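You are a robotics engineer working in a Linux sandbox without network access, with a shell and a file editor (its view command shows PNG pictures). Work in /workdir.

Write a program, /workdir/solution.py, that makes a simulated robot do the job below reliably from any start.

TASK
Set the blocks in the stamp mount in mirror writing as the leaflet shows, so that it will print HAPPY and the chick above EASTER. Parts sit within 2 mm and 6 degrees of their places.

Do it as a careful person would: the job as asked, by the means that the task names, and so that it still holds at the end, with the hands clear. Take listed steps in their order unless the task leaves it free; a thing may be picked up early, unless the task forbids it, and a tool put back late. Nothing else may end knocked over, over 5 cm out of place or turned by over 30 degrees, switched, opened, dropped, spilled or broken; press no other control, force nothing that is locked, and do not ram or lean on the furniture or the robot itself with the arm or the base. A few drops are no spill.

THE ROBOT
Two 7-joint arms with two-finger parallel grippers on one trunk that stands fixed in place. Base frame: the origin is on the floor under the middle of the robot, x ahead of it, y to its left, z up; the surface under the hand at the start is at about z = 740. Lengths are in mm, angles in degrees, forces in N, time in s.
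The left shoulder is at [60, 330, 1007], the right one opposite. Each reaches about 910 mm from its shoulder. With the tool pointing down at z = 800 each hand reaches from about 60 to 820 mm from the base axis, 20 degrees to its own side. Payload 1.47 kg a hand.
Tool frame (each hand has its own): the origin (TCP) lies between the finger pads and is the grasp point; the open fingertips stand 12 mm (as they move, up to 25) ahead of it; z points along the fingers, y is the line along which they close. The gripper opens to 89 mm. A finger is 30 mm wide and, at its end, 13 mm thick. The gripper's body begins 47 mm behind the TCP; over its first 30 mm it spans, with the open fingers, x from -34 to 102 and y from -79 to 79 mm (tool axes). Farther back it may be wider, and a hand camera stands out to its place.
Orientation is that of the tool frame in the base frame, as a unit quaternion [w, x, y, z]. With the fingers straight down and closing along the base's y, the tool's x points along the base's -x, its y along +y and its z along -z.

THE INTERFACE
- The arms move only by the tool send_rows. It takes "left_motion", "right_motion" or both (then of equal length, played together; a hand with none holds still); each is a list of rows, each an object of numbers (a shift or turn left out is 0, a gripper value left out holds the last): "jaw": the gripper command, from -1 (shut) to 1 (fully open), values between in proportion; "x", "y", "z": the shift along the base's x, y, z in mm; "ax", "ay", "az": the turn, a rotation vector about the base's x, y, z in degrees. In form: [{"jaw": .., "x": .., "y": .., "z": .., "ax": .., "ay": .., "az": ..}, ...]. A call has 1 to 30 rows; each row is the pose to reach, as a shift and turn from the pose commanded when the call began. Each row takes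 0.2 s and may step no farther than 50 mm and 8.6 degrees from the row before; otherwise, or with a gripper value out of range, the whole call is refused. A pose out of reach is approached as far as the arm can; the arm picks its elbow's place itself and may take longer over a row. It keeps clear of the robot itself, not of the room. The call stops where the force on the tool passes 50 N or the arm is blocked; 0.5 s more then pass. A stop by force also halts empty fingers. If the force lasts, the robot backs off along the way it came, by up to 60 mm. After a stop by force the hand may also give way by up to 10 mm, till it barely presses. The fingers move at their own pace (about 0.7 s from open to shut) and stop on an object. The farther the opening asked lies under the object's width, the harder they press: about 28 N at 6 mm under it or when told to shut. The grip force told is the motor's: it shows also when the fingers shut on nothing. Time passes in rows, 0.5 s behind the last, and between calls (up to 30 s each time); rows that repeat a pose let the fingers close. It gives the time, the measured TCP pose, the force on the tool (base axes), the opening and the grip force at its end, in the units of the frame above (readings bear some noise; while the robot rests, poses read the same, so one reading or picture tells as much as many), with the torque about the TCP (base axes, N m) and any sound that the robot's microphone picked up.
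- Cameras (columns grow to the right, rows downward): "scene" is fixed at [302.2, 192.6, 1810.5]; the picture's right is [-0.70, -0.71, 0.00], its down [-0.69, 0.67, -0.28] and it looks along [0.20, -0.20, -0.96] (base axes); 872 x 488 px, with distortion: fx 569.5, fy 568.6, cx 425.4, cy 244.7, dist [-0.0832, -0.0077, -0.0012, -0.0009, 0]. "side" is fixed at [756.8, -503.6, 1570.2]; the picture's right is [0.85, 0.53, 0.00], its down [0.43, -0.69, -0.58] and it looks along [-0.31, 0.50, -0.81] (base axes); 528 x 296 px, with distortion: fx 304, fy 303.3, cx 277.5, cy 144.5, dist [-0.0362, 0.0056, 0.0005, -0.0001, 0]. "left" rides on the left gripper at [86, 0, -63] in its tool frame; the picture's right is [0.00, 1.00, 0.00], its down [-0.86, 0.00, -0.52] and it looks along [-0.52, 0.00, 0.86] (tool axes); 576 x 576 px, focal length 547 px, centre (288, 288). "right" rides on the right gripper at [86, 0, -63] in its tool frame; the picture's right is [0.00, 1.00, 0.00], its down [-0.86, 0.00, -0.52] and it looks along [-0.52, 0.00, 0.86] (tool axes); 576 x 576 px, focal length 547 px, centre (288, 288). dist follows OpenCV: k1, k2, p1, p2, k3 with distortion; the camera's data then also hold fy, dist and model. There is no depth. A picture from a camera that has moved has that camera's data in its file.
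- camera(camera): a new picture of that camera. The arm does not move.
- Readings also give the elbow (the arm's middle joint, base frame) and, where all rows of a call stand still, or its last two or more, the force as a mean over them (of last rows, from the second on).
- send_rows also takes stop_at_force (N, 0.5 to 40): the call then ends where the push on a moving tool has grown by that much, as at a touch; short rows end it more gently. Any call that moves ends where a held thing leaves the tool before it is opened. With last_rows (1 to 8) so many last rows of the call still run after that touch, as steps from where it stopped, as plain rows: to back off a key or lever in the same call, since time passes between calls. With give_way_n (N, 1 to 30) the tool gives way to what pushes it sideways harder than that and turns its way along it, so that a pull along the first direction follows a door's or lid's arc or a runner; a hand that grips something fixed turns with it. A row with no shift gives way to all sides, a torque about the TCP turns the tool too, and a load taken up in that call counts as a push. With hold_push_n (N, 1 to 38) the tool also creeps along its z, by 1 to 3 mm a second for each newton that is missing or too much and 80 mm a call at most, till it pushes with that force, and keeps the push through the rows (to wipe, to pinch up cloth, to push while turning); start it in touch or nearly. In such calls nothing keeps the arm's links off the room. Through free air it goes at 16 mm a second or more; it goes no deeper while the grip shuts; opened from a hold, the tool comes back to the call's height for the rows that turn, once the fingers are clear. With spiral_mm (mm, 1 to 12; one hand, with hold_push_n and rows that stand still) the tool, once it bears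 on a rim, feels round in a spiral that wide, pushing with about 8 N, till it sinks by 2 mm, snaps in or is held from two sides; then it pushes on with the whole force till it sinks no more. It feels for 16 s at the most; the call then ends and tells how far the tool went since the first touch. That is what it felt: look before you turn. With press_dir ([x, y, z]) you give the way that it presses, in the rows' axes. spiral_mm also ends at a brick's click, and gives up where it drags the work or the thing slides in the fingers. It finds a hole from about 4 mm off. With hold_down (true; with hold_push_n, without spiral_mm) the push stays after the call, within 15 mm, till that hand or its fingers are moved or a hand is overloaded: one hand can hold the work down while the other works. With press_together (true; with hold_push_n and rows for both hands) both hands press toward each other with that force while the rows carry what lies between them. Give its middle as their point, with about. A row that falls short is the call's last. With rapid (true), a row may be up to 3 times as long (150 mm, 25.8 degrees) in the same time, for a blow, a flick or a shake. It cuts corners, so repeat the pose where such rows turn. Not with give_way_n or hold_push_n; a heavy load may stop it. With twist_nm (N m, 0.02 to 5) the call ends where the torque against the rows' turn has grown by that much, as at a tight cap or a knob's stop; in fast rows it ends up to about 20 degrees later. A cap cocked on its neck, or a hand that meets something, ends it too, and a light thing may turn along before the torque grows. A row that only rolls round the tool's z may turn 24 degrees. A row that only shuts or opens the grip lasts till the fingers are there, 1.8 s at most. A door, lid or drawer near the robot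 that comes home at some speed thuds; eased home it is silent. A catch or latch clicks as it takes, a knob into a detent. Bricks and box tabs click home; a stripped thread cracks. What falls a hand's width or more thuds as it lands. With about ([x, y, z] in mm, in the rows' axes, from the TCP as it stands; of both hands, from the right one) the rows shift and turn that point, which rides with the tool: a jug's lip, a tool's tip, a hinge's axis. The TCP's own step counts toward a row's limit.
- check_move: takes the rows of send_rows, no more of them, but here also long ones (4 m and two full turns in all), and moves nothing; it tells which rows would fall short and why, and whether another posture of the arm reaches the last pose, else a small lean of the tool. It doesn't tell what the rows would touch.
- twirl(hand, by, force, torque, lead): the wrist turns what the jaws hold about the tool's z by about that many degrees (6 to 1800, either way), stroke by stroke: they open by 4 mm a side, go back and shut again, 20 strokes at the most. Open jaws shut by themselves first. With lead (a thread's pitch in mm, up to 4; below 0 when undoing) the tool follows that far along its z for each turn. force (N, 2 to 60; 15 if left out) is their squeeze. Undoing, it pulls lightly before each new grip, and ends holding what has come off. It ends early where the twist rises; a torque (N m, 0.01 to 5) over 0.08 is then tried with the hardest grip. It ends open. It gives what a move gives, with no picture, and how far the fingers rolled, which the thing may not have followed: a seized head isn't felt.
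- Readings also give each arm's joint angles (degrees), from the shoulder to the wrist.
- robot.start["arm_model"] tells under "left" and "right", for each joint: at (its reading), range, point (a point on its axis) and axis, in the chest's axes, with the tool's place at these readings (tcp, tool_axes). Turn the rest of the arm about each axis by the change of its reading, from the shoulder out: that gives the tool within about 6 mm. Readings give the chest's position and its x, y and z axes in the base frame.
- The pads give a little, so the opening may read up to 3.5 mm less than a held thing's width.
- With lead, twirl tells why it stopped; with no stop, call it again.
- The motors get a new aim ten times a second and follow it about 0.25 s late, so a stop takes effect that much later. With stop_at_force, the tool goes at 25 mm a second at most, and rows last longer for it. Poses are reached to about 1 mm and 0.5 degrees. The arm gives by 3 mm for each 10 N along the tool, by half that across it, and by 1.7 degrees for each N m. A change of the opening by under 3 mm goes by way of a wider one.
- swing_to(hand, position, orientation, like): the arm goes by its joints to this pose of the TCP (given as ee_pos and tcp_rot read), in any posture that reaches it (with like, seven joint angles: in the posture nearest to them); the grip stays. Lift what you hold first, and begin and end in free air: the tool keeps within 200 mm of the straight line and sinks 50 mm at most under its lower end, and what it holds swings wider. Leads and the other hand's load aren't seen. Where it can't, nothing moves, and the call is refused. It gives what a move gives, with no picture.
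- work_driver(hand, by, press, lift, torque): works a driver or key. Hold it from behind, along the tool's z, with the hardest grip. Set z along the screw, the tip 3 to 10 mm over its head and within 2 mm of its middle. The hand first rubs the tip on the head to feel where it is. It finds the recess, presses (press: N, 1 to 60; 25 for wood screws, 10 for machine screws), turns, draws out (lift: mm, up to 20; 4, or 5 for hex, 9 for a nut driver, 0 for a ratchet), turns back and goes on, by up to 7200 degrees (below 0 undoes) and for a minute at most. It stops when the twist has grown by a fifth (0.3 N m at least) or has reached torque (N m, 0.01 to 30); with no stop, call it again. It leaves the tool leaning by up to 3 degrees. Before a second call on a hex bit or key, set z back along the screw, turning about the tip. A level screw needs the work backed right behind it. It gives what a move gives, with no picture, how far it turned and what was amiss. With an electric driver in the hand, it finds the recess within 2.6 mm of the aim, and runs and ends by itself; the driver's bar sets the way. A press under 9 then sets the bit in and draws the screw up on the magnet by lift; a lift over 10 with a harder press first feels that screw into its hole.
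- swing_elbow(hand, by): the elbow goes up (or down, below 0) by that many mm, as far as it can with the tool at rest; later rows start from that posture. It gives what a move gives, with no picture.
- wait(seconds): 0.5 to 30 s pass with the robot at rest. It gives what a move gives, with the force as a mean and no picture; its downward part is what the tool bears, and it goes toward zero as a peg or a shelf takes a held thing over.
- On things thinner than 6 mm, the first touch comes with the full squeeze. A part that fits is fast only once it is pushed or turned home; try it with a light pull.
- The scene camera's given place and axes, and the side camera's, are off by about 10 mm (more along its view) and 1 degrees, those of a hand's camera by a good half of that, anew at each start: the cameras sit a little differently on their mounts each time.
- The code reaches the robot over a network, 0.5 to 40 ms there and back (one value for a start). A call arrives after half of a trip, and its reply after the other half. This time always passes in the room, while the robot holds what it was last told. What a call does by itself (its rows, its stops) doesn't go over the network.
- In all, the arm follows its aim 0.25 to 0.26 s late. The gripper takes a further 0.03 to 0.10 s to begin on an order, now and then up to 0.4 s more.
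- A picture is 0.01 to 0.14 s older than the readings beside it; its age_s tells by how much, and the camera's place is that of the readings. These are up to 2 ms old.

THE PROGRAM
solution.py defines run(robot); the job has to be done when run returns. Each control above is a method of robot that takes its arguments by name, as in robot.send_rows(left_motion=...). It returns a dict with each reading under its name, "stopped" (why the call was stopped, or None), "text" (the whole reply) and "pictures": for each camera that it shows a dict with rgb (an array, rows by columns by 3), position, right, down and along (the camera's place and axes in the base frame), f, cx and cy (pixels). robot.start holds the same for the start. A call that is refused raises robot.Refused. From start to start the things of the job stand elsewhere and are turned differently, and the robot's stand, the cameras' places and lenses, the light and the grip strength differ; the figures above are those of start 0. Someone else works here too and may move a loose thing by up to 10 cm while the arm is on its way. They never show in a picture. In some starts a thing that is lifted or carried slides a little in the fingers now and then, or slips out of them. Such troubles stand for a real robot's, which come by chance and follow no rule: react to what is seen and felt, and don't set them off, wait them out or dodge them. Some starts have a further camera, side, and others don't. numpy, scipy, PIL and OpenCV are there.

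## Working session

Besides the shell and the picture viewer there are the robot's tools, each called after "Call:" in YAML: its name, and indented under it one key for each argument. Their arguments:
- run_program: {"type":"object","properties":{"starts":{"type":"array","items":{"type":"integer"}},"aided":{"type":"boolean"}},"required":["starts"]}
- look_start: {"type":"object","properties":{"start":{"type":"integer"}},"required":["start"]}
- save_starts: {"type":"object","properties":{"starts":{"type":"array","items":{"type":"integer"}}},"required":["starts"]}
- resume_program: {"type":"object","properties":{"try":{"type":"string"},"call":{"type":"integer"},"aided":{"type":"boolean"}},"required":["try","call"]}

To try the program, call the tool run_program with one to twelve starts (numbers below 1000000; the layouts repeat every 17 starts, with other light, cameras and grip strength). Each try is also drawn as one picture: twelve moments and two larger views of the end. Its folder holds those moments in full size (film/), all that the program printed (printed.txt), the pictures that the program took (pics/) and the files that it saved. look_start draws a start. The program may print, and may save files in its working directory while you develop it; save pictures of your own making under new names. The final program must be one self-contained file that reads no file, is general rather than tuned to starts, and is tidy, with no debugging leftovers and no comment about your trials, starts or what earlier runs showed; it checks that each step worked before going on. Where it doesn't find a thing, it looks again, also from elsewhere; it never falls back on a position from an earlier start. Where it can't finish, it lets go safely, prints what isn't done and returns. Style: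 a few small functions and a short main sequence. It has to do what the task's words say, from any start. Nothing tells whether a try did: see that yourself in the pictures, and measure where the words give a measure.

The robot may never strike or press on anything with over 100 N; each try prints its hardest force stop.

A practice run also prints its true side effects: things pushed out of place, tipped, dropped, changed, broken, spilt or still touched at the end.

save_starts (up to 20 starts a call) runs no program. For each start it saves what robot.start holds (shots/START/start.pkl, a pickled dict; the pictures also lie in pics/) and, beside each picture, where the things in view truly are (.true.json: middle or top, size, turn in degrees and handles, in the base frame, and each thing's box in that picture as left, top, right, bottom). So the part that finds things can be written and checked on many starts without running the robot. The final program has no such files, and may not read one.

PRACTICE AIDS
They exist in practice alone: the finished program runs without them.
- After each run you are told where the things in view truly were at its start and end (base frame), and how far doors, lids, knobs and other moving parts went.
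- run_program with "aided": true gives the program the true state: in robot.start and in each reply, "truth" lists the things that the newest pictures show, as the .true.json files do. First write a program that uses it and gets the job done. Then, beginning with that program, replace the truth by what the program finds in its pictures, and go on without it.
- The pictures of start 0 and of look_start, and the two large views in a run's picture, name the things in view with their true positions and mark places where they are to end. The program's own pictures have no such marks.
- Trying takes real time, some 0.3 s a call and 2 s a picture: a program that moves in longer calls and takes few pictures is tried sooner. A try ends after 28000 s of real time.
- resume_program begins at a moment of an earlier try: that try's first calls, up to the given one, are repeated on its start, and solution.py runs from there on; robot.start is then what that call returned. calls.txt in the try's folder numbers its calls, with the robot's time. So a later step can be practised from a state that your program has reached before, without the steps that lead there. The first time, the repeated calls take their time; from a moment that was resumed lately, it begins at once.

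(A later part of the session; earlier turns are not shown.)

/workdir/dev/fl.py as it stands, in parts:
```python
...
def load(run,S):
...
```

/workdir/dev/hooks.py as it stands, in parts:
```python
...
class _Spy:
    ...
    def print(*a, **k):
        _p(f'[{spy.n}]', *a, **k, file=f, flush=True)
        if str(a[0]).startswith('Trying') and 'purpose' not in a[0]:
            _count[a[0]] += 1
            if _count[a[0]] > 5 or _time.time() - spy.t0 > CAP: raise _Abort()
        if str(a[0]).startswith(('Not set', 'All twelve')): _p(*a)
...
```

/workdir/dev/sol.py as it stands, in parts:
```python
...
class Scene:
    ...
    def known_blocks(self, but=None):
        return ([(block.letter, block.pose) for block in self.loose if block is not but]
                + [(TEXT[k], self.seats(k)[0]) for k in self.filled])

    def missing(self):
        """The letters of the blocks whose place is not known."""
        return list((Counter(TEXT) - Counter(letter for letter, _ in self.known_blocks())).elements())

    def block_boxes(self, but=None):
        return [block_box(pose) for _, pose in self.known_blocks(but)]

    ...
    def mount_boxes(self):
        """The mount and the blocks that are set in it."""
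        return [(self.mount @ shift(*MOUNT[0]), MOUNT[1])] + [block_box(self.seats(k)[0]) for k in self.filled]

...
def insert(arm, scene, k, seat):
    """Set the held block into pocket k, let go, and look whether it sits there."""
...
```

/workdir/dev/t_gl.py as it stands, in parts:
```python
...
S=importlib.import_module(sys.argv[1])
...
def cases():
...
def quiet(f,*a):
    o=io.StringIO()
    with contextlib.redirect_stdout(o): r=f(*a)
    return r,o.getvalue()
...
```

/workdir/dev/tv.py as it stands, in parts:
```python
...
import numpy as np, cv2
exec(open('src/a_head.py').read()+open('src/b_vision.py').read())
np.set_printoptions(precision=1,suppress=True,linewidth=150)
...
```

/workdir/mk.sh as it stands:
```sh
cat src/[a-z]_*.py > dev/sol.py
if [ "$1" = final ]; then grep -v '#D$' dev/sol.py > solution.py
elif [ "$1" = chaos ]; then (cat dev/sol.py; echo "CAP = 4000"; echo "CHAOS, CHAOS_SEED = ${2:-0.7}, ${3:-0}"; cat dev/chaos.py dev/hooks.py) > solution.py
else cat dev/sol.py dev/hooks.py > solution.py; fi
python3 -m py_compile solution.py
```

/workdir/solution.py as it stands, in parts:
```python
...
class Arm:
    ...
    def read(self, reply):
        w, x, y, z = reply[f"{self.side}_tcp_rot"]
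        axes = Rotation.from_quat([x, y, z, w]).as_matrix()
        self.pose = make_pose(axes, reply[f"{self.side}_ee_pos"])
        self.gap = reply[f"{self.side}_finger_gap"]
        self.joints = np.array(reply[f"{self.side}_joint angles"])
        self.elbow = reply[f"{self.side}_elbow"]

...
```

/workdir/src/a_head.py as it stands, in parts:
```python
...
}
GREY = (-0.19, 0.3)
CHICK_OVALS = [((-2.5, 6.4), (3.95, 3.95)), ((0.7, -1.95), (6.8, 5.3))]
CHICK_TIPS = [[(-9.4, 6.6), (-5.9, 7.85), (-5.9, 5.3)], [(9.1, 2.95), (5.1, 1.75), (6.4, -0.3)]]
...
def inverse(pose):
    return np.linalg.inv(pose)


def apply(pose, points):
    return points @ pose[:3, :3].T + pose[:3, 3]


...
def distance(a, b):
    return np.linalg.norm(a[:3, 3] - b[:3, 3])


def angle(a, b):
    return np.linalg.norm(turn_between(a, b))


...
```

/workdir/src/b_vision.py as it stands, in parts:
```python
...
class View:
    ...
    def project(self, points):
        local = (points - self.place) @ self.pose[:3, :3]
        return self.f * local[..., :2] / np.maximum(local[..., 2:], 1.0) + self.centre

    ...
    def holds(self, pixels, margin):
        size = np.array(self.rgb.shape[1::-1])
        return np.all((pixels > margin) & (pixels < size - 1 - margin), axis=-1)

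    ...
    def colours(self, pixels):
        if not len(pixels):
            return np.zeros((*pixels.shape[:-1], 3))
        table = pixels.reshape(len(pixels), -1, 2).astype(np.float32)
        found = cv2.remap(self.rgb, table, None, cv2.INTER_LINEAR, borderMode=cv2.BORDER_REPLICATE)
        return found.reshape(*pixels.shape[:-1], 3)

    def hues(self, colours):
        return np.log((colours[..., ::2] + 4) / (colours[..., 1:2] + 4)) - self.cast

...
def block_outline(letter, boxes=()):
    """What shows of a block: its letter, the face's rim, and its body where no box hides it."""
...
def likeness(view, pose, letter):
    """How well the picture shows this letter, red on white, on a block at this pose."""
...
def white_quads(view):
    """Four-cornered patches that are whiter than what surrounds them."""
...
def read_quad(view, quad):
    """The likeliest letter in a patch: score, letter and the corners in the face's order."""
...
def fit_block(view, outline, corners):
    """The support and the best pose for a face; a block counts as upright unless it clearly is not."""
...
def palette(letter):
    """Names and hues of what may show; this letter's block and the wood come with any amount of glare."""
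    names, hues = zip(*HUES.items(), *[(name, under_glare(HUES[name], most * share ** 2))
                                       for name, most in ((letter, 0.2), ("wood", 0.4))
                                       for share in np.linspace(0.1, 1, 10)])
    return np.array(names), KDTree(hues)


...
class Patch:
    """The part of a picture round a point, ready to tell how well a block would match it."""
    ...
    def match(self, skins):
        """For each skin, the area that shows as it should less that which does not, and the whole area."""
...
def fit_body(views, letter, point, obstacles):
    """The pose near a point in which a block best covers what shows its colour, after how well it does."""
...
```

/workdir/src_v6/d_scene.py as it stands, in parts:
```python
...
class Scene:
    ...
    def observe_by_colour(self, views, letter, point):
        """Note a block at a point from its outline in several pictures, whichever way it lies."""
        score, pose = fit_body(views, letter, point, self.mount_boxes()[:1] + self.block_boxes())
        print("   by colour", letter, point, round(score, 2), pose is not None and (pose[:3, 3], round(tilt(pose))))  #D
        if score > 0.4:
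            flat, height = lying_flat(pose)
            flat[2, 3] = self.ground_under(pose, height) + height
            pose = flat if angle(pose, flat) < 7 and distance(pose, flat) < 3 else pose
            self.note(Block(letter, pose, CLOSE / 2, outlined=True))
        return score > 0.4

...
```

View /workdir/v/a.png

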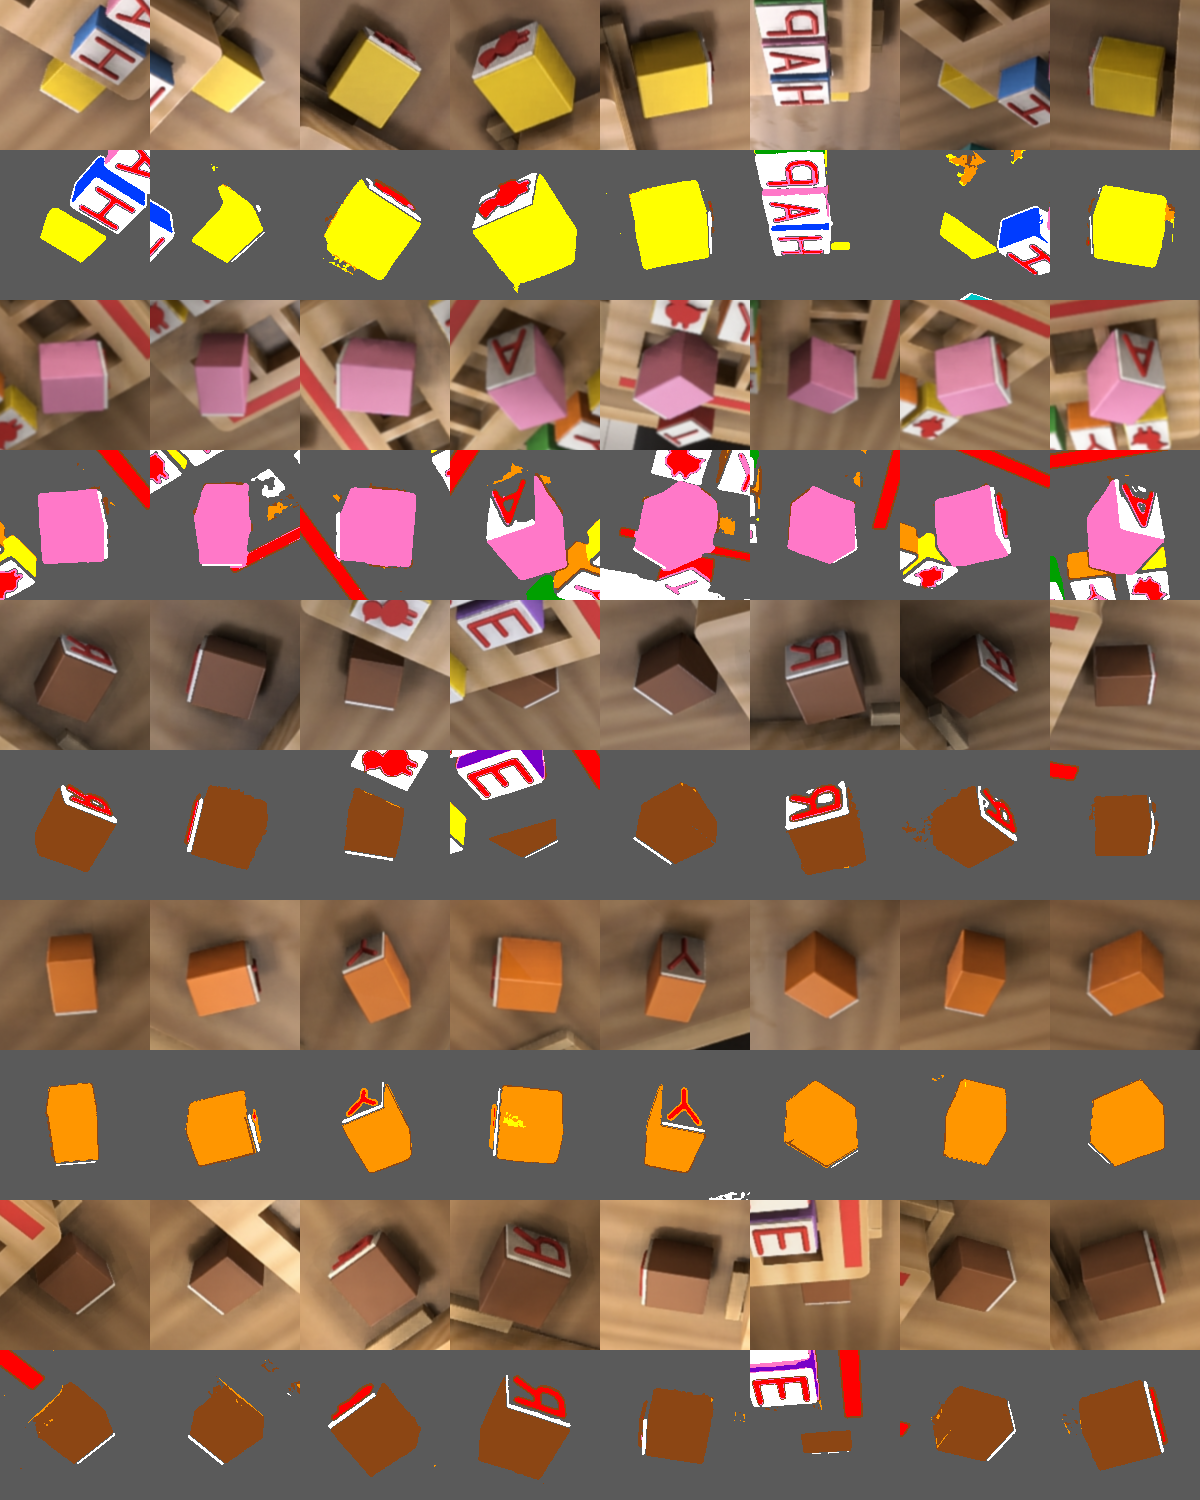

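```bash
cd /workdir && sed -i 's/("wood", 0.4))/("wood", 0.3))/' src/b_vision.py && sh mk.sh final && cat > dev/t_gl3.py <<'E'
import sys; sys.path.insert(0,'dev')
from t_gl import *
for i,L,s,vs,c,tl in cases():
    obs=s.mount_boxes()[:1]+s.block_boxes()
    for M in [L]+sorted(set(S.TEXT)-{L}-set(s.missing())):
        sp,oo=quiet(s.colour_spot,vs,M)
        if sp is None: continue
        sc,p=S.fit_body(vs,M,sp,obs)
        if p is None: continue
        pats=[S.Patch(v,M,sp,obs) for v in vs if v.holds(v.project(sp),-30)]
        area=sum(q.match(S.apply(p,S.SKIN)[None].astype(np.float32))[1][0] for q in pats)
        near=min((S.distance(p,q),l) for l,q in s.known_blocks())
        print(i,'TRUE ' if M==L else 'false',M,oo.split()[-1],f'fit {sc:.2f} n {len(pats)} area {area:.0f} local',S.apply(S.inverse(s.mount),p[:3,3]),'near',round(near[0]),near[1],'from centre',round(np.linalg.norm((sp-c)[:2])),flush=True)
E
python3 dev/t_gl3.py sol
```

```text
0 TRUE  Y 0.63 fit 0.78 n 6 area 25733 local [220.3  -2.4 -35.5] near 198 P from centre 4
0 false P 0.26 fit 0.39 n 5 area 12795 local [31.8 11.2 14.4] near 14 P from centre 171
1 TRUE  chick 0.61 fit 0.89 n 8 area 27660 local [  35.9 -118.8  -27.2] near 60 H from centre 8
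1 false E 0.33 fit 0.77 n 3 area 10716 local [ 162.8 -316.2  -20.1] near 6 E from centre 218
2 TRUE  A 0.64 fit 0.82 n 8 area 33974 local [-20.5  61.4  13.2] near 48 chick from centre 2
2 false E 0.31 fit 0.80 n 3 area 9452 local [-152.3 -121.7  -20.2] near 12 E from centre 212
2 false R 0.25 fit 0.82 n 4 area 8313 local [187.6 189.  -19.4] near 6 R from centre 234
3 TRUE  S 0.63 fit 0.79 n 8 area 30849 local [  78.6 -105.6  -24.4] near 70 H from centre 4
3 false E 0.33 fit 0.74 n 3 area 9919 local [-149.2 -124.4  -19.6] near 13 E from centre 214
4 TRUE  S 0.62 fit 0.79 n 8 area 33676 local [  69.4 -180.1  -24.1] near 123 H from centre 9
5 TRUE  P 0.63 fit 0.79 n 8 area 34916 local [  24.6 -191.6  -27.6] near 128 H from centre 10
5 false Y 0.27 fit 0.73 n 6 area 12122 local [-133.  -139.9  -11.7] near 15 Y from centre 154
5 false chick 0.27 fit 0.66 n 3 area 8389 local [-100.1    0.9  -11.7] near 16 chick from centre 219
6 TRUE  chick 0.63 fit 0.76 n 8 area 35699 local [-101.3   23.6  -21.4] near 107 A from centre 5
7 TRUE  chick 0.62 fit 0.82 n 8 area 32636 local [-17.1 182.  -25.1] near 88 A from centre 5
7 false R 0.28 fit 0.68 n 3 area 13234 local [177.8 250.4 -22.9] near 3 R from centre 190
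8 TRUE  T 0.6 fit 0.83 n 8 area 29969 local [-27.3  12.4  13.2] near 28 S from centre 4
8 false E 0.31 fit 0.73 n 3 area 7746 local [ 162.2 -219.6  -19.4] near 4 E from centre 285
9 TRUE  T 0.69 fit 0.81 n 8 area 33450 local [ -20.6 -180.2  -21.8] near 115 E from centre 5
10 TRUE  T 0.66 fit 0.82 n 8 area 33144 local [ -21.  -235.7  -24.8] near 170 E from centre 9
10 false A 0.26 fit -0.45 n 8 area 25397 local [ -20.  -243.9  -60.5] near 187 E from centre 5
10 false E 0.26 fit 0.61 n 4 area 9162 local [-27.  -71.3  14.6] near 13 E from centre 149
10 false H 0.33 fit 0.48 n 4 area 13158 local [ 25.8 -70.9  14.1] near 13 H from centre 157
11 TRUE  R 0.6 fit 0.78 n 8 area 32805 local [  9.1 128.8 -27.8] near 70 chick from centre 4
11 false Y 0.36 fit 0.23 n 8 area 28827 local [  6.5 129.2 -31.5] near 73 chick from centre 7
12 TRUE  P 0.67 fit 0.81 n 8 area 34805 local [222.6  67.  -34.2] near 69 A from centre 1
12 false A 0.31 fit 0.39 n 3 area 8456 local [ 45.8 -34.   25.4] near 31 A from centre 201
12 false S 0.25 fit 0.81 n 3 area 6333 local [ 107.1 -156.9  -27. ] near 24 S from centre 247
13 TRUE  P 0.62 fit 0.83 n 8 area 34814 local [158.9 181.7 -26.6] near 89 A from centre 4
13 false E 0.26 fit 1.09 n 3 area 6274 local [170.1 -79.6 -20.1] near 3 E from centre 248
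14 TRUE  Y 0.64 fit 0.75 n 8 area 32662 local [ -88.5 -162.4  -24.8] near 151 H from centre 7
14 false A 0.25 fit 0.36 n 4 area 10803 local [ 12.8 -43.   22.7] near 25 A from centre 144
14 false E 0.32 fit 0.81 n 3 area 14566 local [168.2 -83.2 -15.7] near 8 E from centre 252
14 false S 0.33 fit 0.82 n 4 area 12885 local [ 114.9 -179.8  -22.2] near 1 S from centre 185
15 TRUE  chick 0.62 fit 0.85 n 8 area 40171 local [-42.8 155.9 -25. ] near 137 Y from centre 5
15 false E 0.3 fit 0.64 n 3 area 8433 local [166.7 -78.2 -15.3] near 9 E from centre 300
15 false S 0.27 fit 0.82 n 3 area 6096 local [ 109.3 -169.7  -16.3] near 12 S from centre 345
16 TRUE  chick 0.63 fit 0.83 n 8 area 33366 local [-43.  155.2 -24.4] near 136 Y from centre 5
16 false A 0.28 fit 0.80 n 4 area 13595 local [159.2  91.6 -21.7] near 1 A from centre 191
16 false S 0.3 fit 0.99 n 3 area 2477 local [ 45.3 -63.6  13.8] near 23 H from centre 242
16 false Y 0.3 fit 0.23 n 4 area 17230 local [-23.9 327.  -18.8] near 292 Y from centre 171
17 TRUE  E 0.65 fit 0.80 n 8 area 34976 local [  74.8 -200.   -27.5] near 45 S from centre 9
18 TRUE  P 0.63 fit 0.84 n 8 area 35946 local [180.4  16.8 -26.8] near 146 E from centre 2
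18 false S 0.34 fit 0.72 n 4 area 7711 local [ 183.5 -230.   -18.1] near 7 S from centre 229
19 TRUE  S 0.63 fit 0.80 n 8 area 31506 local [  0.2 -41.3  23.8] near 34 A from centre 4
20 TRUE  R 0.63 fit 0.81 n 8 area 33629 local [-38.1 129.1 -28.1] near 94 chick from centre 5
20 false Y 0.3 fit 0.18 n 8 area 26999 local [-50.5 126.3 -37.8] near 98 E from centre 9
26 TRUE  R 0.63 fit 0.85 n 8 area 35765 local [-33.2 145.3 -28.1] near 102 chick from centre 4
26 false Y 0.41 fit 0.27 n 8 area 35401 local [-33.4 145.5 -28.5] near 103 chick from centre 4
26 TRUE  R 0.63 fit 0.81 n 8 area 34232 local [-33.3 145.1 -28.3] near 102 chick from centre 4
26 false Y 0.31 fit 0.16 n 8 area 30326 local [-36.4 147.3 -32.3] near 107 chick from centre 4
```

```bash
cd /workdir && sed -i 's/score > 0.4:/score > 0.45:/; s/return score > 0.4$/return score > 0.45/' src/d_scene.py && grep -n "score > 0" src/d_scene.py && sh mk.sh final && cat > dev/t26c.py <<'E'
import sys,time; sys.path[:0]=['dev']; import sol as S, fl, numpy as np, cv2, pickle
np.set_printoptions(precision=2,suppress=True)
F,get,m,cast=fl.load('runs/019_start26',S); p=pickle.load(open('dev/r26.pkl','rb'))
sc=S.Scene(); sc.mount=sc.site=m; sc.filled=set(range(11))
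for n in (409,430,433):
    v=get(n); fc=v.project(S.apply(p,S.FACE_CORNERS)); print(n,'likeness',S.likeness(v,p,'R'))
    col=v.colours(v.project(S.apply(p,S.FACE_GRID))); print(' white share',np.mean(v.hues(col)@[-1,1]>0.2))
    for q in S.white_quads(v):
        if np.linalg.norm(q.mean(0)-fc.mean(0))<15:
            r=S.read_quad(v,q); print('  ',r[:2], cv2.contourArea(q), cv2.contourArea(fc.astype(np.float32)))
    su,q=S.fit_block(v,S.block_outline('R',sc.mount_boxes()),fc.astype(np.float32)); print(' from truth',su,S.likeness(v,q,'R'),S.distance(p,q),S.angle(p,q))
E
python3 dev/t26c.py
```

```text
168:        if score > 0.45:
173:        return score > 0.45
409 likeness 0.8130961683958416
 white share 0.2662037037037037
   (np.float64(-0.04321902494299229), 'T') 194.33228761900682 1466.7161689180648
   (np.float64(0.2197809867174555), 'R') 2577.539535704069 1466.7161689180648
   (np.float64(-0.050858349269877354), 'T') 174.25579587440006 1466.7161689180648
   (-1.0, None) 3461.2195905039553 1466.7161689180648
   (np.float64(-0.09251608186211285), 'E') 159.66735422878992 1466.7161689180648
   (np.float64(-0.08363604158208462), 'T') 148.82578333676793 1466.7161689180648
   (np.float64(-0.08262680180536462), 'T') 143.20975119573995 1466.7161689180648
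   (np.float64(0.4329330672369551), 'chick') 1688.2294877693057 1466.7161689180648
   (np.float64(0.45734085602626495), 'chick') 1549.9788710925495 1466.7161689180648
   (np.float64(0.49583909943969523), 'T') 1411.0165098628495 1466.7161689180648
   (np.float64(0.4793733269253183), 'chick') 1067.2156166951172 1466.7161689180648
   (np.float64(0.3471728233972543), 'P') 839.7320401221514 1466.7161689180648
   (np.float64(0.11137155904146634), 'P') 483.2866846306715 1466.7161689180648
   (np.float64(0.14053590655182932), 'P') 309.54106946545653 1466.7161689180648
   (np.float64(-0.05360230779762737), 'T') 152.32793094345834 1466.7161689180648
   (np.float64(0.4896032642645432), 'E') 2827.0915802937234 1466.7161689180648
   (np.float64(-0.09414144504416916), 'T') 148.20448198367376 1466.7161689180648
   (np.float64(0.4523532182240315), 'T') 1933.5080138021149 1466.7161689180648
   (np.float64(-0.0703477305649603), 'T') 136.69726691453252 1466.7161689180648
   (np.float64(0.4550023055975348), 'T') 1859.2708054656396 1466.7161689180648
   (np.float64(0.5216708448923676), 'chick') 1428.9215828528395 1466.7161689180648
   (np.float64(0.37152406521198766), 'Y') 1249.701506738551 1466.7161689180648
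 from truth 0.817351598173516 0.8732740342397711 1.0989420730180728 0.6286893402779697
430 likeness 0.7974245457276388
 white share 0.20833333333333334
   (-1.0, None) 584.9201517340261 874.5062121008523
   (-1.0, None) 757.8762435319368 874.5062121008523
   (-1.0, None) 952.1584059819579 874.5062121008523
   (np.float64(0.36909825004582714), 'T') 339.09939367091283 874.5062121008523
   (np.float64(0.32438987672803266), 'T') 249.5126300654374 874.5062121008523
   (np.float64(0.27361028356510164), 'T') 204.6718929640483 874.5062121008523
   (np.float64(0.25748367235599856), 'H') 155.84579231450334 874.5062121008523
   (np.float64(0.25271528055162645), 'H') 122.2738339768257 874.5062121008523
   (-1.0, None) 899.1670889244415 874.5062121008523
   (np.float64(0.4304525267439816), 'chick') 1251.559705399326 874.5062121008523
   (np.float64(0.4530418173787873), 'chick') 1037.5033544565085 874.5062121008523
   (np.float64(0.37196515130200347), 'T') 472.4025662447093 874.5062121008523
   (np.float64(0.25584172432603314), 'H') 205.1505732581718 874.5062121008523
   (np.float64(0.2552052927762509), 'H') 124.67901054932736 874.5062121008523
 from truth 0.912568306010929 0.8838152127251105 0.8387438709263546 0.7440102095589126
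433 likeness 0.687878287842951
 white share 0.23842592592592593
   (np.float64(0.0005893837873888422), 'E') 174.6838386892341 1229.8530148118734
   (np.float64(0.30050612389377884), 'P') 1097.2457934578415 1229.8530148118734
   (np.float64(-0.011006069900549396), 'E') 146.95777936838567 1229.8530148118734
   (-1.0, None) 1285.399319758406 1229.8530148118734
   (np.float64(-0.025302064665419444), 'E') 147.56040794495493 1229.8530148118734
   (np.float64(-0.054740295654793214), 'E') 135.9715555626899 1229.8530148118734
   (np.float64(0.5747812288230694), 'chick') 1021.6185817057267 1229.8530148118734
   (np.float64(0.4063070849802043), 'chick') 869.9144999235868 1229.8530148118734
   (np.float64(0.2919062559766067), 'P') 729.8810323989019 1229.8530148118734
   (np.float64(0.20870573233355982), 'P') 542.6338958083652 1229.8530148118734
   (np.float64(0.13022286324434973), 'P') 398.747376431711 1229.8530148118734
   (np.float64(-0.05710443329956729), 'E') 133.83586291549727 1229.8530148118734
   (np.float64(0.4370070624804881), 'E') 1657.1634960360825 1229.8530148118734
   (np.float64(0.46411474401605346), 'E') 1514.7938956627622 1229.8530148118734
   (np.float64(0.3876831340607465), 'chick') 1093.7625335962512 1229.8530148118734
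   (np.float64(0.32766960812938273), 'chick') 948.6486644842662 1229.8530148118734
   (np.float64(0.28522785991296096), 'P') 785.429638172267 1229.8530148118734
 from truth 0.9771689497716894 0.9371195920547665 1.1595879845678498 0.7518225810015989
```

```bash
cd /workdir && python3 - <<'E'
import sys; sys.path.insert(0,'dev'); from ed import *
sub('src/a_head.py','GREY = (-0.19, 0.3)\n','GREY = (-0.19, 0.3)  # the hue of colourless light\n')
s=open('src/b_vision.py').read().rstrip('\n')+'\n'; open('src/b_vision.py','w').write(s)
E
sh mk.sh final; python3 - <<'E'
import re
s=open('/workdir/solution.py').read()
print([s[:m.start()].count('\n') for m in re.finditer(r'\n\n\n\n',s)], max(map(len,s.split('\n'))))
E
sed -n 36,46p solution.py; grep -n "def under_glare" -A26 solution.py
```

```text
[] 118
    "R": [BOWL, [(-0.6, -1), (-W, -H)]],
    "chick": [[(-1.35, -7.1), (-1.35, -9.55)], [(3, -7.1), (3, -9.55)]],
}
STROKE_RADIUS = 1.27
HUES = {  # log(red / green) and log(blue / green) of the blocks' bodies, less those of the mount
    "H": (-0.64, 0.67), "A": (0.32, 0.47), "P": (-0.73, -0.48), "Y": (0.42, -0.55), "chick": (0.03, -1.06),
    "E": (0.22, 0.86), "S": (-1.01, 0.24), "T": (0.95, 0.11), "R": (0.26, -0.12),
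    "wood": (0.09, -0.22), "white": (-0.15, 0.25),
}
GREY = (-0.19, 0.3)  # the hue of colourless light
CHICK_OVALS = [((-2.5, 6.4), (3.95, 3.95)), ((0.7, -1.95), (6.8, 5.3))]
506:def under_glare(hue, glare):
507-    """The hue of a surface that also mirrors this share of colourless light."""
508-    red, blue = np.subtract(hue, GREY)
509-    light = np.exp(2.2 * np.array([red, 0, blue]))
510-    light = light / light.max() + glare
511-    return np.log(light[::2] / light[1]) / 2.2 + GREY
512-
513-
514-@functools.cache
515-def palette(letter):
516-    """Names and hues of what may show; this letter's block and the wood come with any amount of glare."""
517-    names, hues = zip(*HUES.items(), *[(name, under_glare(HUES[name], most * share ** 2))
518-                                       for name, most in ((letter, 0.2), ("wood", 0.3))
519-                                       for share in np.linspace(0.1, 1, 10)])
520-    return np.array(names), KDTree(hues)
521-
522-
523-def hue_names(view, colours, letter):
524-    """For each colour, the letter of the block that it is likest, or "wood" or "white"."""
525-    names, hues = palette(letter)
526-    return names[hues.query(view.hues(colours))[1]]
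527-
528-
529-def colour_votes(view, letter, points, obstacles):
530-    """1 where a point shows in this block's colour, -1 in another, 0 if hidden or on a face."""
531-    pixels, votes = view.project(points), np.zeros(len(points))
532-    seen = view.holds(pixels, 1)
```

Call:
run_program:
  starts: [27,28,29,30,31,32,33,34,35,39,43,2026]

```text
start 27: the program ran to its end; ended at 531 s after 366 calls; force stops 0; side effects: none; picture: runs/020_start27/film.png
truly, at the start (base frame, mm): letter block middle [368.0, 19.0, 764.0], turned 16.0 degrees; letter block middle [392.0, 103.0, 764.0], turned -130.0 degrees; letter block middle [591.0, -331.0, 764.0], turned -1.0 degrees; letter block middle [626.0, 41.0, 764.0], turned -120.0 degrees; letter block middle [383.0, -311.0, 764.0], turned -156.0 degrees; chick picture block middle [393.0, -51.0, 764.0], turned 11.0 degrees; letter block middle [516.0, -424.0, 764.0], turned 141.0 degrees; letter block middle [427.0, 228.0, 764.0], turned 162.0 degrees; letter block middle [688.0, -307.0, 764.0], turned -29.0 degrees; letter block middle [367.0, 247.0, 764.0], turned -40.0 degrees; letter block middle [531.0, -205.0, 764.0], turned -63.0 degrees; letter block middle [507.0, 259.0, 764.0], turned -57.0 degrees; stamp mount middle [500.0, -75.0, 767.0], turned -90.0 degrees; stamp parts board middle [530.0, -75.0, 748.0], turned -90.0 degrees
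truly, at the end (base frame, mm): letter block middle [527.0, -142.0, 789.0], turned 90.0 degrees; letter block middle [476.0, -115.0, 789.0], turned -90.0 degrees; letter block middle [527.0, -88.0, 789.0], turned -91.0 degrees; letter block middle [527.0, -61.0, 789.0], turned -90.0 degrees; letter block middle [527.0, -34.0, 789.0], turned -91.0 degrees; chick picture block middle [528.0, -7.0, 789.0], turned -90.0 degrees; letter block middle [476.0, -141.0, 789.0], turned -90.0 degrees; letter block middle [528.0, -115.0, 789.0], turned -90.0 degrees; letter block middle [476.0, -88.0, 789.0], turned 90.0 degrees; letter block middle [475.0, -60.0, 789.0], turned -90.0 degrees; letter block middle [475.0, -34.0, 789.0], turned -90.0 degrees; letter block middle [476.0, -6.0, 789.0], turned -90.0 degrees; blue t-shirt middle [461.0, -788.0, 763.0]
All twelve blocks are set.

start 28: the program ran to its end; ended at 579 s after 377 calls; force stops 0; side effects: none; picture: runs/020_start28/film.png
truly, at the start (base frame, mm): letter block middle [721.0, -300.0, 764.0], turned -11.0 degrees; letter block middle [428.0, 283.0, 764.0], turned 102.0 degrees; letter block middle [432.0, 1.0, 764.0], turned -54.0 degrees; letter block middle [621.0, 287.0, 764.0], turned 151.0 degrees; letter block middle [463.0, -127.0, 764.0], turned 169.0 degrees; chick picture block middle [705.0, 303.0, 764.0], turned 37.0 degrees; letter block middle [601.0, -297.0, 764.0], turned -4.0 degrees; letter block middle [603.0, 142.0, 764.0], turned 160.0 degrees; letter block middle [572.0, -232.0, 764.0], turned -99.0 degrees; letter block middle [494.0, 152.0, 764.0], turned 84.0 degrees; letter block middle [433.0, -285.0, 764.0], turned -27.0 degrees; letter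 block middle [418.0, 104.0, 764.0], turned 113.0 degrees; stamp mount middle [550.0, -25.0, 767.0], turned -90.0 degrees; stamp parts board middle [580.0, -25.0, 748.0], turned -90.0 degrees
truly, at the end (base frame, mm): letter block middle [575.0, -91.0, 789.0], turned 90.0 degrees; letter block middle [576.0, -65.0, 789.0], turned -90.0 degrees; letter block middle [575.0, -11.0, 789.0], turned -90.0 degrees; letter block middle [575.0, -38.0, 789.0], turned -90.0 degrees; letter block middle [575.0, 16.0, 789.0], turned -90.0 degrees; chick picture block middle [575.0, 43.0, 789.0], turned -90.0 degrees; letter block middle [523.0, -92.0, 789.0], turned -89.0 degrees; letter block middle [523.0, -65.0, 789.0], turned -90.0 degrees; letter block middle [523.0, -38.0, 789.0], turned 90.0 degrees; letter block middle [523.0, -11.0, 789.0], turned -89.0 degrees; letter block middle [523.0, 16.0, 789.0], turned -90.0 degrees; letter block middle [523.0, 43.0, 789.0], turned -90.0 degrees; blue t-shirt middle [511.0, -738.0, 763.0]
Trying again, as chick is not between the fingers.
All twelve blocks are set.

start 29: the program ran to its end; ended at 510 s after 364 calls; force stops 0; side effects: none; picture: runs/020_start29/film.png
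truly, at the start (base frame, mm): letter block middle [598.0, 100.0, 764.0], turned -121.0 degrees; letter block middle [660.0, 281.0, 764.0], turned 145.0 degrees; letter block middle [716.0, -113.0, 764.0], turned -60.0 degrees; letter block middle [554.0, 280.0, 764.0], turned -179.0 degrees; letter block middle [704.0, -338.0, 764.0], turned 42.0 degrees; chick picture block middle [609.0, 212.0, 764.0], turned -19.0 degrees; letter block middle [522.0, -284.0, 764.0], turned 118.0 degrees; letter block middle [532.0, -151.0, 764.0], turned 71.0 degrees; letter block middle [661.0, -141.0, 764.0], turned -44.0 degrees; letter block middle [465.0, 162.0, 764.0], turned -71.0 degrees; letter block middle [656.0, -219.0, 764.0], turned 7.0 degrees; letter block middle [691.0, -3.0, 764.0], turned -114.0 degrees; stamp mount middle [550.0, -25.0, 767.0], turned -90.0 degrees; stamp parts board middle [580.0, -25.0, 748.0], turned -90.0 degrees
truly, at the end (base frame, mm): letter block middle [577.0, -93.0, 789.0], turned -90.0 degrees; letter block middle [578.0, -66.0, 789.0], turned -90.0 degrees; letter block middle [577.0, -12.0, 789.0], turned -91.0 degrees; letter block middle [577.0, -39.0, 789.0], turned -90.0 degrees; letter block middle [577.0, 15.0, 789.0], turned -90.0 degrees; chick picture block middle [577.0, 42.0, 789.0], turned -90.0 degrees; letter block middle [525.0, -93.0, 789.0], turned -90.0 degrees; letter block middle [525.0, -66.0, 789.0], turned -90.0 degrees; letter block middle [526.0, -39.0, 789.0], turned 90.0 degrees; letter block middle [526.0, -12.0, 789.0], turned -90.0 degrees; letter block middle [525.0, 15.0, 789.0], turned -90.0 degrees; letter block middle [525.0, 42.0, 789.0], turned -90.0 degrees; blue t-shirt middle [511.0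, -738.0, 763.0]
Trying again, as T is not between the fingers.
All twelve blocks are set.

start 30: the program ran to its end; ended at 496 s after 351 calls; force stops 0; side effects: none; picture: runs/020_start30/film.png
truly, at the start (base frame, mm): letter block middle [328.0, -6.0, 764.0], turned 159.0 degrees; letter block middle [584.0, 376.0, 764.0], turned -39.0 degrees; letter block middle [384.0, -51.0, 764.0], turned -1.0 degrees; letter block middle [625.0, 285.0, 764.0], turned -71.0 degrees; letter block middle [338.0, 250.0, 764.0], turned 131.0 degrees; chick picture block middle [324.0, 99.0, 764.0], turned -9.0 degrees; letter block middle [608.0, 124.0, 764.0], turned -29.0 degrees; letter block middle [543.0, 131.0, 764.0], turned 34.0 degrees; letter block middle [616.0, -62.0, 764.0], turned -169.0 degrees; letter block middle [325.0, 345.0, 764.0], turned -80.0 degrees; letter block middle [542.0, -44.0, 764.0], turned -60.0 degrees; letter block middle [539.0, 303.0, 764.0], turned 77.0 degrees; stamp mount middle [450.0, 75.0, 767.0], turned -90.0 degrees; stamp parts board middle [480.0, 75.0, 748.0], turned -90.0 degrees; stamp leaflet middle [819.0, -13.0, 873.0], turned -92.0 degrees
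truly, at the end (base frame, mm): letter block middle [477.0, 8.0, 789.0], turned -90.0 degrees; letter block middle [477.0, 34.0, 789.0], turned -91.0 degrees; letter block middle [477.0, 89.0, 789.0], turned -90.0 degrees; letter block middle [477.0, 61.0, 789.0], turned -90.0 degrees; letter block middle [477.0, 116.0, 789.0], turned -90.0 degrees; chick picture block middle [477.0, 142.0, 789.0], turned -90.0 degrees; letter block middle [426.0, 8.0, 789.0], turned -90.0 degrees; letter block middle [425.0, 34.0, 789.0], turned -90.0 degrees; letter block middle [426.0, 61.0, 789.0], turned -90.0 degrees; letter block middle [426.0, 88.0, 789.0], turned -90.0 degrees; letter block middle [426.0, 116.0, 789.0], turned -90.0 degrees; letter block middle [425.0, 142.0, 789.0], turned -90.0 degrees; blue t-shirt middle [410.0, -638.0, 763.0]; checked napkin middle [615.0, -601.0, 755.0]
All twelve blocks are set.

start 31: the program ran to its end; ended at 492 s after 365 calls; force stops 0; side effects: none; picture: runs/020_start31/film.png
truly, at the start (base frame, mm): letter block middle [620.0, -129.0, 764.0], turned 87.0 degrees; letter block middle [586.0, 45.0, 764.0], turned 107.0 degrees; letter block middle [366.0, -424.0, 764.0], turned -156.0 degrees; letter block middle [572.0, 88.0, 764.0], turned -119.0 degrees; letter block middle [361.0, -258.0, 764.0], turned -97.0 degrees; chick picture block middle [398.0, -113.0, 764.0], turned -115.0 degrees; letter block middle [671.0, -432.0, 764.0], turned -155.0 degrees; letter block middle [414.0, 4.0, 764.0], turned 40.0 degrees; letter block middle [617.0, -434.0, 764.0], turned 60.0 degrees; letter block middle [627.0, 92.0, 764.0], turned -4.0 degrees; letter block middle [667.0, -346.0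, 764.0], turned 69.0 degrees; letter block middle [682.0, 126.0, 764.0], turned 13.0 degrees; stamp mount middle [500.0, -125.0, 767.0], turned -90.0 degrees; stamp parts board middle [530.0, -125.0, 748.0], turned -90.0 degrees
truly, at the end (base frame, mm): letter block middle [527.0, -192.0, 789.0], turned -90.0 degrees; letter block middle [528.0, -165.0, 789.0], turned -90.0 degrees; letter block middle [528.0, -138.0, 789.0], turned -90.0 degrees; letter block middle [528.0, -112.0, 789.0], turned -90.0 degrees; letter block middle [528.0, -85.0, 789.0], turned -91.0 degrees; chick picture block middle [528.0, -57.0, 789.0], turned -90.0 degrees; letter block middle [476.0, -192.0, 789.0], turned -90.0 degrees; letter block middle [475.0, -165.0, 789.0], turned -91.0 degrees; letter block middle [476.0, -138.0, 789.0], turned -90.0 degrees; letter block middle [476.0, -112.0, 789.0], turned -90.0 degrees; letter block middle [475.0, -85.0, 789.0], turned -90.0 degrees; letter block middle [476.0, -58.0, 789.0], turned -90.0 degrees; stamp mount middle [501.0, -125.0, 767.0], turned -90.0 degrees
Trying again, as A is not between the fingers.
All twelve blocks are set.

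start 32: the program ran to its end; ended at 493 s after 355 calls; force stops 0; side effects: none; picture: runs/020_start32/film.png
truly, at the start (base frame, mm): letter block middle [579.0, -160.0, 764.0], turned 97.0 degrees; letter block middle [472.0, 229.0, 764.0], turned 172.0 degrees; letter block middle [340.0, -22.0, 764.0], turned -95.0 degrees; letter block middle [333.0, 21.0, 764.0], turned 115.0 degrees; letter block middle [532.0, -408.0, 764.0], turned -99.0 degrees; chick picture block middle [600.0, -215.0, 764.0], turned -2.0 degrees; letter block middle [584.0, -366.0, 764.0], turned -42.0 degrees; letter block middle [332.0, -112.0, 764.0], turned 131.0 degrees; letter block middle [431.0, -392.0, 764.0], turned -108.0 degrees; letter block middle [342.0, 202.0, 764.0], turned 150.0 degrees; letter block middle [445.0, -281.0, 764.0], turned -10.0 degrees; letter block middle [592.0, 152.0, 764.0], turned 180.0 degrees; stamp mount middle [450.0, -75.0, 767.0], turned -90.0 degrees; stamp parts board middle [480.0, -75.0, 748.0], turned -90.0 degrees; stamp leaflet middle [827.0, -21.0, 873.0], turned -92.0 degrees
truly, at the end (base frame, mm): letter block middle [478.0, -143.0, 789.0], turned -90.0 degrees; letter block middle [426.0, -115.0, 789.0], turned -90.0 degrees; letter block middle [478.0, -88.0, 789.0], turned -90.0 degrees; letter block middle [478.0, -61.0, 789.0], turned -89.0 degrees; letter block middle [478.0, -34.0, 789.0], turned -90.0 degrees; chick picture block middle [477.0, -8.0, 789.0], turned -90.0 degrees; letter block middle [426.0, -143.0, 789.0], turned -90.0 degrees; letter block middle [478.0, -115.0, 789.0], turned -90.0 degrees; letter block middle [426.0, -88.0, 789.0], turned 90.0 degrees; letter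 block middle [425.0, -61.0, 789.0], turned -90.0 degrees; letter block middle [425.0, -34.0, 789.0], turned -90.0 degrees; letter block middle [426.0, -8.0, 789.0], turned -90.0 degrees; blue t-shirt middle [411.0, -788.0, 763.0]
All twelve blocks are set.

start 33: the program ran to its end; ended at 479 s after 347 calls; force stops 0; side effects: none; picture: runs/020_start33/film.png
truly, at the start (base frame, mm): letter block middle [510.0, -395.0, 764.0], turned 171.0 degrees; letter block middle [493.0, 222.0, 764.0], turned -169.0 degrees; letter block middle [597.0, -395.0, 764.0], turned -179.0 degrees; letter block middle [451.0, 92.0, 764.0], turned 88.0 degrees; letter block middle [477.0, -317.0, 764.0], turned 123.0 degrees; chick picture block middle [641.0, -231.0, 764.0], turned 74.0 degrees; letter block middle [717.0, -211.0, 764.0], turned 89.0 degrees; letter block middle [686.0, -26.0, 764.0], turned -138.0 degrees; letter block middle [452.0, -123.0, 764.0], turned 128.0 degrees; letter block middle [724.0, -110.0, 764.0], turned -68.0 degrees; letter block middle [664.0, -281.0, 764.0], turned 14.0 degrees; letter block middle [660.0, 27.0, 764.0], turned 69.0 degrees; stamp mount middle [550.0, -75.0, 767.0], turned -90.0 degrees; stamp parts board middle [580.0, -75.0, 748.0], turned -90.0 degrees
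truly, at the end (base frame, mm): letter block middle [577.0, -142.0, 789.0], turned 90.0 degrees; letter block middle [577.0, -115.0, 789.0], turned -90.0 degrees; letter block middle [577.0, -89.0, 789.0], turned -90.0 degrees; letter block middle [577.0, -61.0, 789.0], turned -90.0 degrees; letter block middle [577.0, -34.0, 789.0], turned -91.0 degrees; chick picture block middle [577.0, -7.0, 789.0], turned -89.0 degrees; letter block middle [525.0, -142.0, 789.0], turned -89.0 degrees; letter block middle [525.0, -115.0, 789.0], turned -89.0 degrees; letter block middle [525.0, -89.0, 789.0], turned 90.0 degrees; letter block middle [525.0, -61.0, 789.0], turned -89.0 degrees; letter block middle [524.0, -34.0, 789.0], turned -90.0 degrees; letter block middle [525.0, -7.0, 789.0], turned -89.0 degrees; blue t-shirt middle [511.0, -788.0, 763.0]
All twelve blocks are set.

start 34: the program ran to its end; ended at 473 s after 344 calls; force stops 0; side effects: none; picture: runs/020_start34/film.png
truly, at the start (base frame, mm): letter block middle [649.0, 40.0, 764.0], turned 15.0 degrees; letter block middle [651.0, 197.0, 764.0], turned -146.0 degrees; letter block middle [382.0, 21.0, 764.0], turned 82.0 degrees; letter block middle [603.0, 363.0, 764.0], turned -49.0 degrees; letter block middle [601.0, 39.0, 764.0], turned -28.0 degrees; chick picture block middle [540.0, -102.0, 764.0], turned -92.0 degrees; letter block middle [346.0, -100.0, 756.0], turned 169.0 degrees; letter block middle [501.0, 224.0, 764.0], turned -60.0 degrees; letter block middle [618.0, -172.0, 764.0], turned 17.0 degrees; letter block middle [394.0, 68.0, 764.0], turned 51.0 degrees; letter block middle [665.0, -297.0, 764.0], turned 117.0 degrees; letter block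 middle [692.0, 216.0, 764.0], turned -4.0 degrees; stamp mount middle [500.0, 25.0, 767.0], turned -90.0 degrees; stamp parts board middle [530.0, 25.0, 748.0], turned -90.0 degrees
truly, at the end (base frame, mm): letter block middle [527.0, -42.0, 789.0], turned -90.0 degrees; letter block middle [475.0, -16.0, 789.0], turned -90.0 degrees; letter block middle [527.0, 39.0, 789.0], turned -90.0 degrees; letter block middle [527.0, 11.0, 789.0], turned -90.0 degrees; letter block middle [527.0, 65.0, 789.0], turned -90.0 degrees; chick picture block middle [527.0, 93.0, 789.0], turned -90.0 degrees; letter block middle [475.0, 65.0, 789.0], turned -89.0 degrees; letter block middle [527.0, -16.0, 789.0], turned -89.0 degrees; letter block middle [475.0, 12.0, 789.0], turned -89.0 degrees; letter block middle [475.0, 39.0, 789.0], turned -90.0 degrees; letter block middle [475.0, -42.0, 789.0], turned -89.0 degrees; letter block middle [475.0, 92.0, 789.0], turned -90.0 degrees; blue t-shirt middle [461.0, -688.0, 763.0]
All twelve blocks are set.

start 35: the program ran to its end; ended at 481 s after 347 calls; force stops 0; side effects: none; picture: runs/020_start35/film.png
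truly, at the start (base frame, mm): letter block middle [598.0, -83.0, 764.0], turned -63.0 degrees; letter block middle [414.0, 387.0, 764.0], turned -168.0 degrees; letter block middle [403.0, 0.0, 764.0], turned 166.0 degrees; letter block middle [634.0, 157.0, 764.0], turned -21.0 degrees; letter block middle [593.0, -23.0, 764.0], turned 12.0 degrees; chick picture block middle [616.0, 26.0, 764.0], turned -166.0 degrees; letter block middle [368.0, 80.0, 764.0], turned 12.0 degrees; letter block middle [471.0, 345.0, 764.0], turned 86.0 degrees; letter block middle [409.0, -82.0, 764.0], turned -95.0 degrees; letter block middle [550.0, 330.0, 764.0], turned -76.0 degrees; letter block middle [463.0, -117.0, 764.0], turned -137.0 degrees; letter block middle [438.0, 296.0, 764.0], turned 109.0 degrees; stamp mount middle [500.0, 75.0, 767.0], turned -90.0 degrees; stamp parts board middle [530.0, 75.0, 748.0], turned -90.0 degrees
truly, at the end (base frame, mm): letter block middle [527.0, 7.0, 789.0], turned -90.0 degrees; letter block middle [475.0, 34.0, 789.0], turned -90.0 degrees; letter block middle [527.0, 88.0, 789.0], turned -90.0 degrees; letter block middle [527.0, 61.0, 789.0], turned -90.0 degrees; letter block middle [527.0, 115.0, 789.0], turned -90.0 degrees; chick picture block middle [527.0, 142.0, 789.0], turned -91.0 degrees; letter block middle [475.0, 115.0, 789.0], turned -91.0 degrees; letter block middle [527.0, 34.0, 789.0], turned -90.0 degrees; letter block middle [475.0, 61.0, 789.0], turned 91.0 degrees; letter block middle [475.0, 88.0, 789.0], turned -90.0 degrees; letter block middle [475.0, 8.0, 789.0], turned -90.0 degrees; letter block middle [475.0, 142.0, 789.0], turned -90.0 degrees; blue t-shirt middle [460.0, -638.0,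 763.0]; checked napkin middle [665.0, -601.0, 755.0]
All twelve blocks are set.

start 39: the program ran to its end; ended at 500 s after 362 calls; force stops 0; side effects: none; picture: runs/020_start39/film.png
truly, at the start (base frame, mm): letter block middle [471.0, -326.0, 764.0], turned -87.0 degrees; letter block middle [583.0, 89.0, 764.0], turned -6.0 degrees; letter block middle [575.0, -81.0, 764.0], turned 79.0 degrees; letter block middle [269.0, -11.0, 764.0], turned -178.0 degrees; letter block middle [480.0, -285.0, 764.0], turned -22.0 degrees; chick picture block middle [566.0, -167.0, 764.0], turned 51.0 degrees; letter block middle [541.0, -337.0, 764.0], turned 123.0 degrees; letter block middle [369.0, 108.0, 764.0], turned 120.0 degrees; letter block middle [585.0, -260.0, 764.0], turned -165.0 degrees; letter block middle [440.0, 320.0, 764.0], turned 3.0 degrees; letter block middle [508.0, -134.0, 764.0], turned 152.0 degrees; letter block middle [262.0, 303.0, 764.0], turned 176.0 degrees; stamp mount middle [400.0, -25.0, 767.0], turned -90.0 degrees; stamp parts board middle [430.0, -25.0, 748.0], turned -90.0 degrees; stamp leaflet middle [803.0, -41.0, 873.0], turned -89.0 degrees
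truly, at the end (base frame, mm): letter block middle [427.0, -93.0, 789.0], turned -90.0 degrees; letter block middle [427.0, -66.0, 789.0], turned -90.0 degrees; letter block middle [427.0, -38.0, 789.0], turned -90.0 degrees; letter block middle [428.0, -12.0, 789.0], turned -90.0 degrees; letter block middle [428.0, 15.0, 789.0], turned -89.0 degrees; chick picture block middle [427.0, 42.0, 789.0], turned -90.0 degrees; letter block middle [375.0, -93.0, 789.0], turned -90.0 degrees; letter block middle [376.0, -66.0, 789.0], turned -90.0 degrees; letter block middle [375.0, -39.0, 789.0], turned 90.0 degrees; letter block middle [376.0, -12.0, 789.0], turned -90.0 degrees; letter block middle [375.0, 15.0, 789.0], turned -90.0 degrees; letter block middle [375.0, 42.0, 789.0], turned -91.0 degrees; blue t-shirt middle [361.0, -738.0, 763.0]; checked napkin middle [565.0, -701.0, 755.0]
Trying again, as S slipped out of the fingers.
All twelve blocks are set.

start 43: the program ran to its end; ended at 568 s after 383 calls; force stops 0; side effects: none; picture: runs/020_start43/film.png
truly, at the start (base frame, mm): letter block middle [406.0, -118.0, 764.0], turned 94.0 degrees; letter block middle [406.0, 154.0, 764.0], turned -149.0 degrees; letter block middle [639.0, -189.0, 764.0], turned 154.0 degrees; letter block middle [370.0, 81.0, 764.0], turned 32.0 degrees; letter block middle [545.0, -347.0, 764.0], turned 155.0 degrees; chick picture block middle [591.0, -32.0, 764.0], turned 69.0 degrees; letter block middle [640.0, -149.0, 764.0], turned 89.0 degrees; letter block middle [502.0, 104.0, 764.0], turned 48.0 degrees; letter block middle [485.0, -318.0, 764.0], turned -112.0 degrees; letter block middle [671.0, 124.0, 764.0], turned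 0.0 degrees; letter block middle [463.0, -367.0, 764.0], turned 113.0 degrees; letter block middle [403.0, 278.0, 764.0], turned -179.0 degrees; stamp mount middle [500.0, -25.0, 767.0], turned -90.0 degrees; stamp parts board middle [530.0, -25.0, 748.0], turned -90.0 degrees; stamp leaflet middle [816.0, -140.0, 873.0], turned -90.0 degrees
truly, at the end (base frame, mm): letter block middle [528.0, -93.0, 789.0], turned -90.0 degrees; letter block middle [527.0, -65.0, 789.0], turned -89.0 degrees; letter block middle [527.0, -12.0, 789.0], turned -90.0 degrees; letter block middle [527.0, -39.0, 789.0], turned -90.0 degrees; letter block middle [527.0, 15.0, 789.0], turned -90.0 degrees; chick picture block middle [527.0, 43.0, 789.0], turned -89.0 degrees; letter block middle [476.0, 15.0, 789.0], turned -90.0 degrees; letter block middle [475.0, -66.0, 789.0], turned -90.0 degrees; letter block middle [476.0, -39.0, 789.0], turned 91.0 degrees; letter block middle [475.0, -12.0, 789.0], turned -89.0 degrees; letter block middle [475.0, -92.0, 789.0], turned -90.0 degrees; letter block middle [476.0, 42.0, 789.0], turned -90.0 degrees; blue t-shirt middle [461.0, -738.0, 763.0]
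Trying again, as P is not between the fingers.
All twelve blocks are set.

start 2026: the program ran to its end; ended at 498 s after 369 calls; force stops 0; side effects: none; picture: runs/020_start2026/film.png
truly, at the start (base frame, mm): letter block middle [572.0, 137.0, 764.0], turned -127.0 degrees; letter block middle [351.0, 300.0, 764.0], turned -171.0 degrees; letter block middle [454.0, -206.0, 764.0], turned -74.0 degrees; letter block middle [554.0, 360.0, 764.0], turned 73.0 degrees; letter block middle [264.0, 62.0, 764.0], turned 129.0 degrees; chick picture block middle [361.0, 397.0, 764.0], turned -1.0 degrees; letter block middle [379.0, -226.0, 764.0], turned -175.0 degrees; letter block middle [291.0, 241.0, 764.0], turned -44.0 degrees; letter block middle [261.0, -57.0, 764.0], turned -50.0 degrees; letter block middle [473.0, 410.0, 764.0], turned -105.0 degrees; letter block middle [249.0, -1.0, 760.0], turned -133.0 degrees; letter block middle [243.0, 353.0, 756.0], turned -180.0 degrees; stamp mount middle [400.0, 75.0, 767.0], turned -90.0 degrees; stamp parts board middle [430.0, 75.0, 748.0], turned -90.0 degrees
truly, at the end (base frame, mm): letter block middle [428.0, 7.0, 789.0], turned -90.0 degrees; letter block middle [375.0, 34.0, 789.0], turned -90.0 degrees; letter block middle [428.0, 88.0, 789.0], turned -90.0 degrees; letter block middle [427.0, 61.0, 789.0], turned -90.0 degrees; letter block middle [427.0, 115.0, 789.0], turned -91.0 degrees; chick picture block middle [428.0, 142.0, 789.0], turned -91.0 degrees; letter block middle [376.0, 7.0, 789.0], turned -90.0 degrees; letter block middle [428.0, 34.0, 789.0], turned -90.0 degrees; letter block middle [375.0, 61.0, 789.0], turned -90.0 degrees; letter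 block middle [376.0, 88.0, 789.0], turned -90.0 degrees; letter block middle [375.0, 115.0, 789.0], turned -90.0 degrees; letter block middle [375.0, 142.0, 789.0], turned -90.0 degrees; blue t-shirt middle [360.0, -638.0, 763.0]; checked napkin middle [565.0, -601.0, 755.0]; stamp mount middle [400.0, 74.0, 767.0], turned -90.0 degrees
All twelve blocks are set.
```

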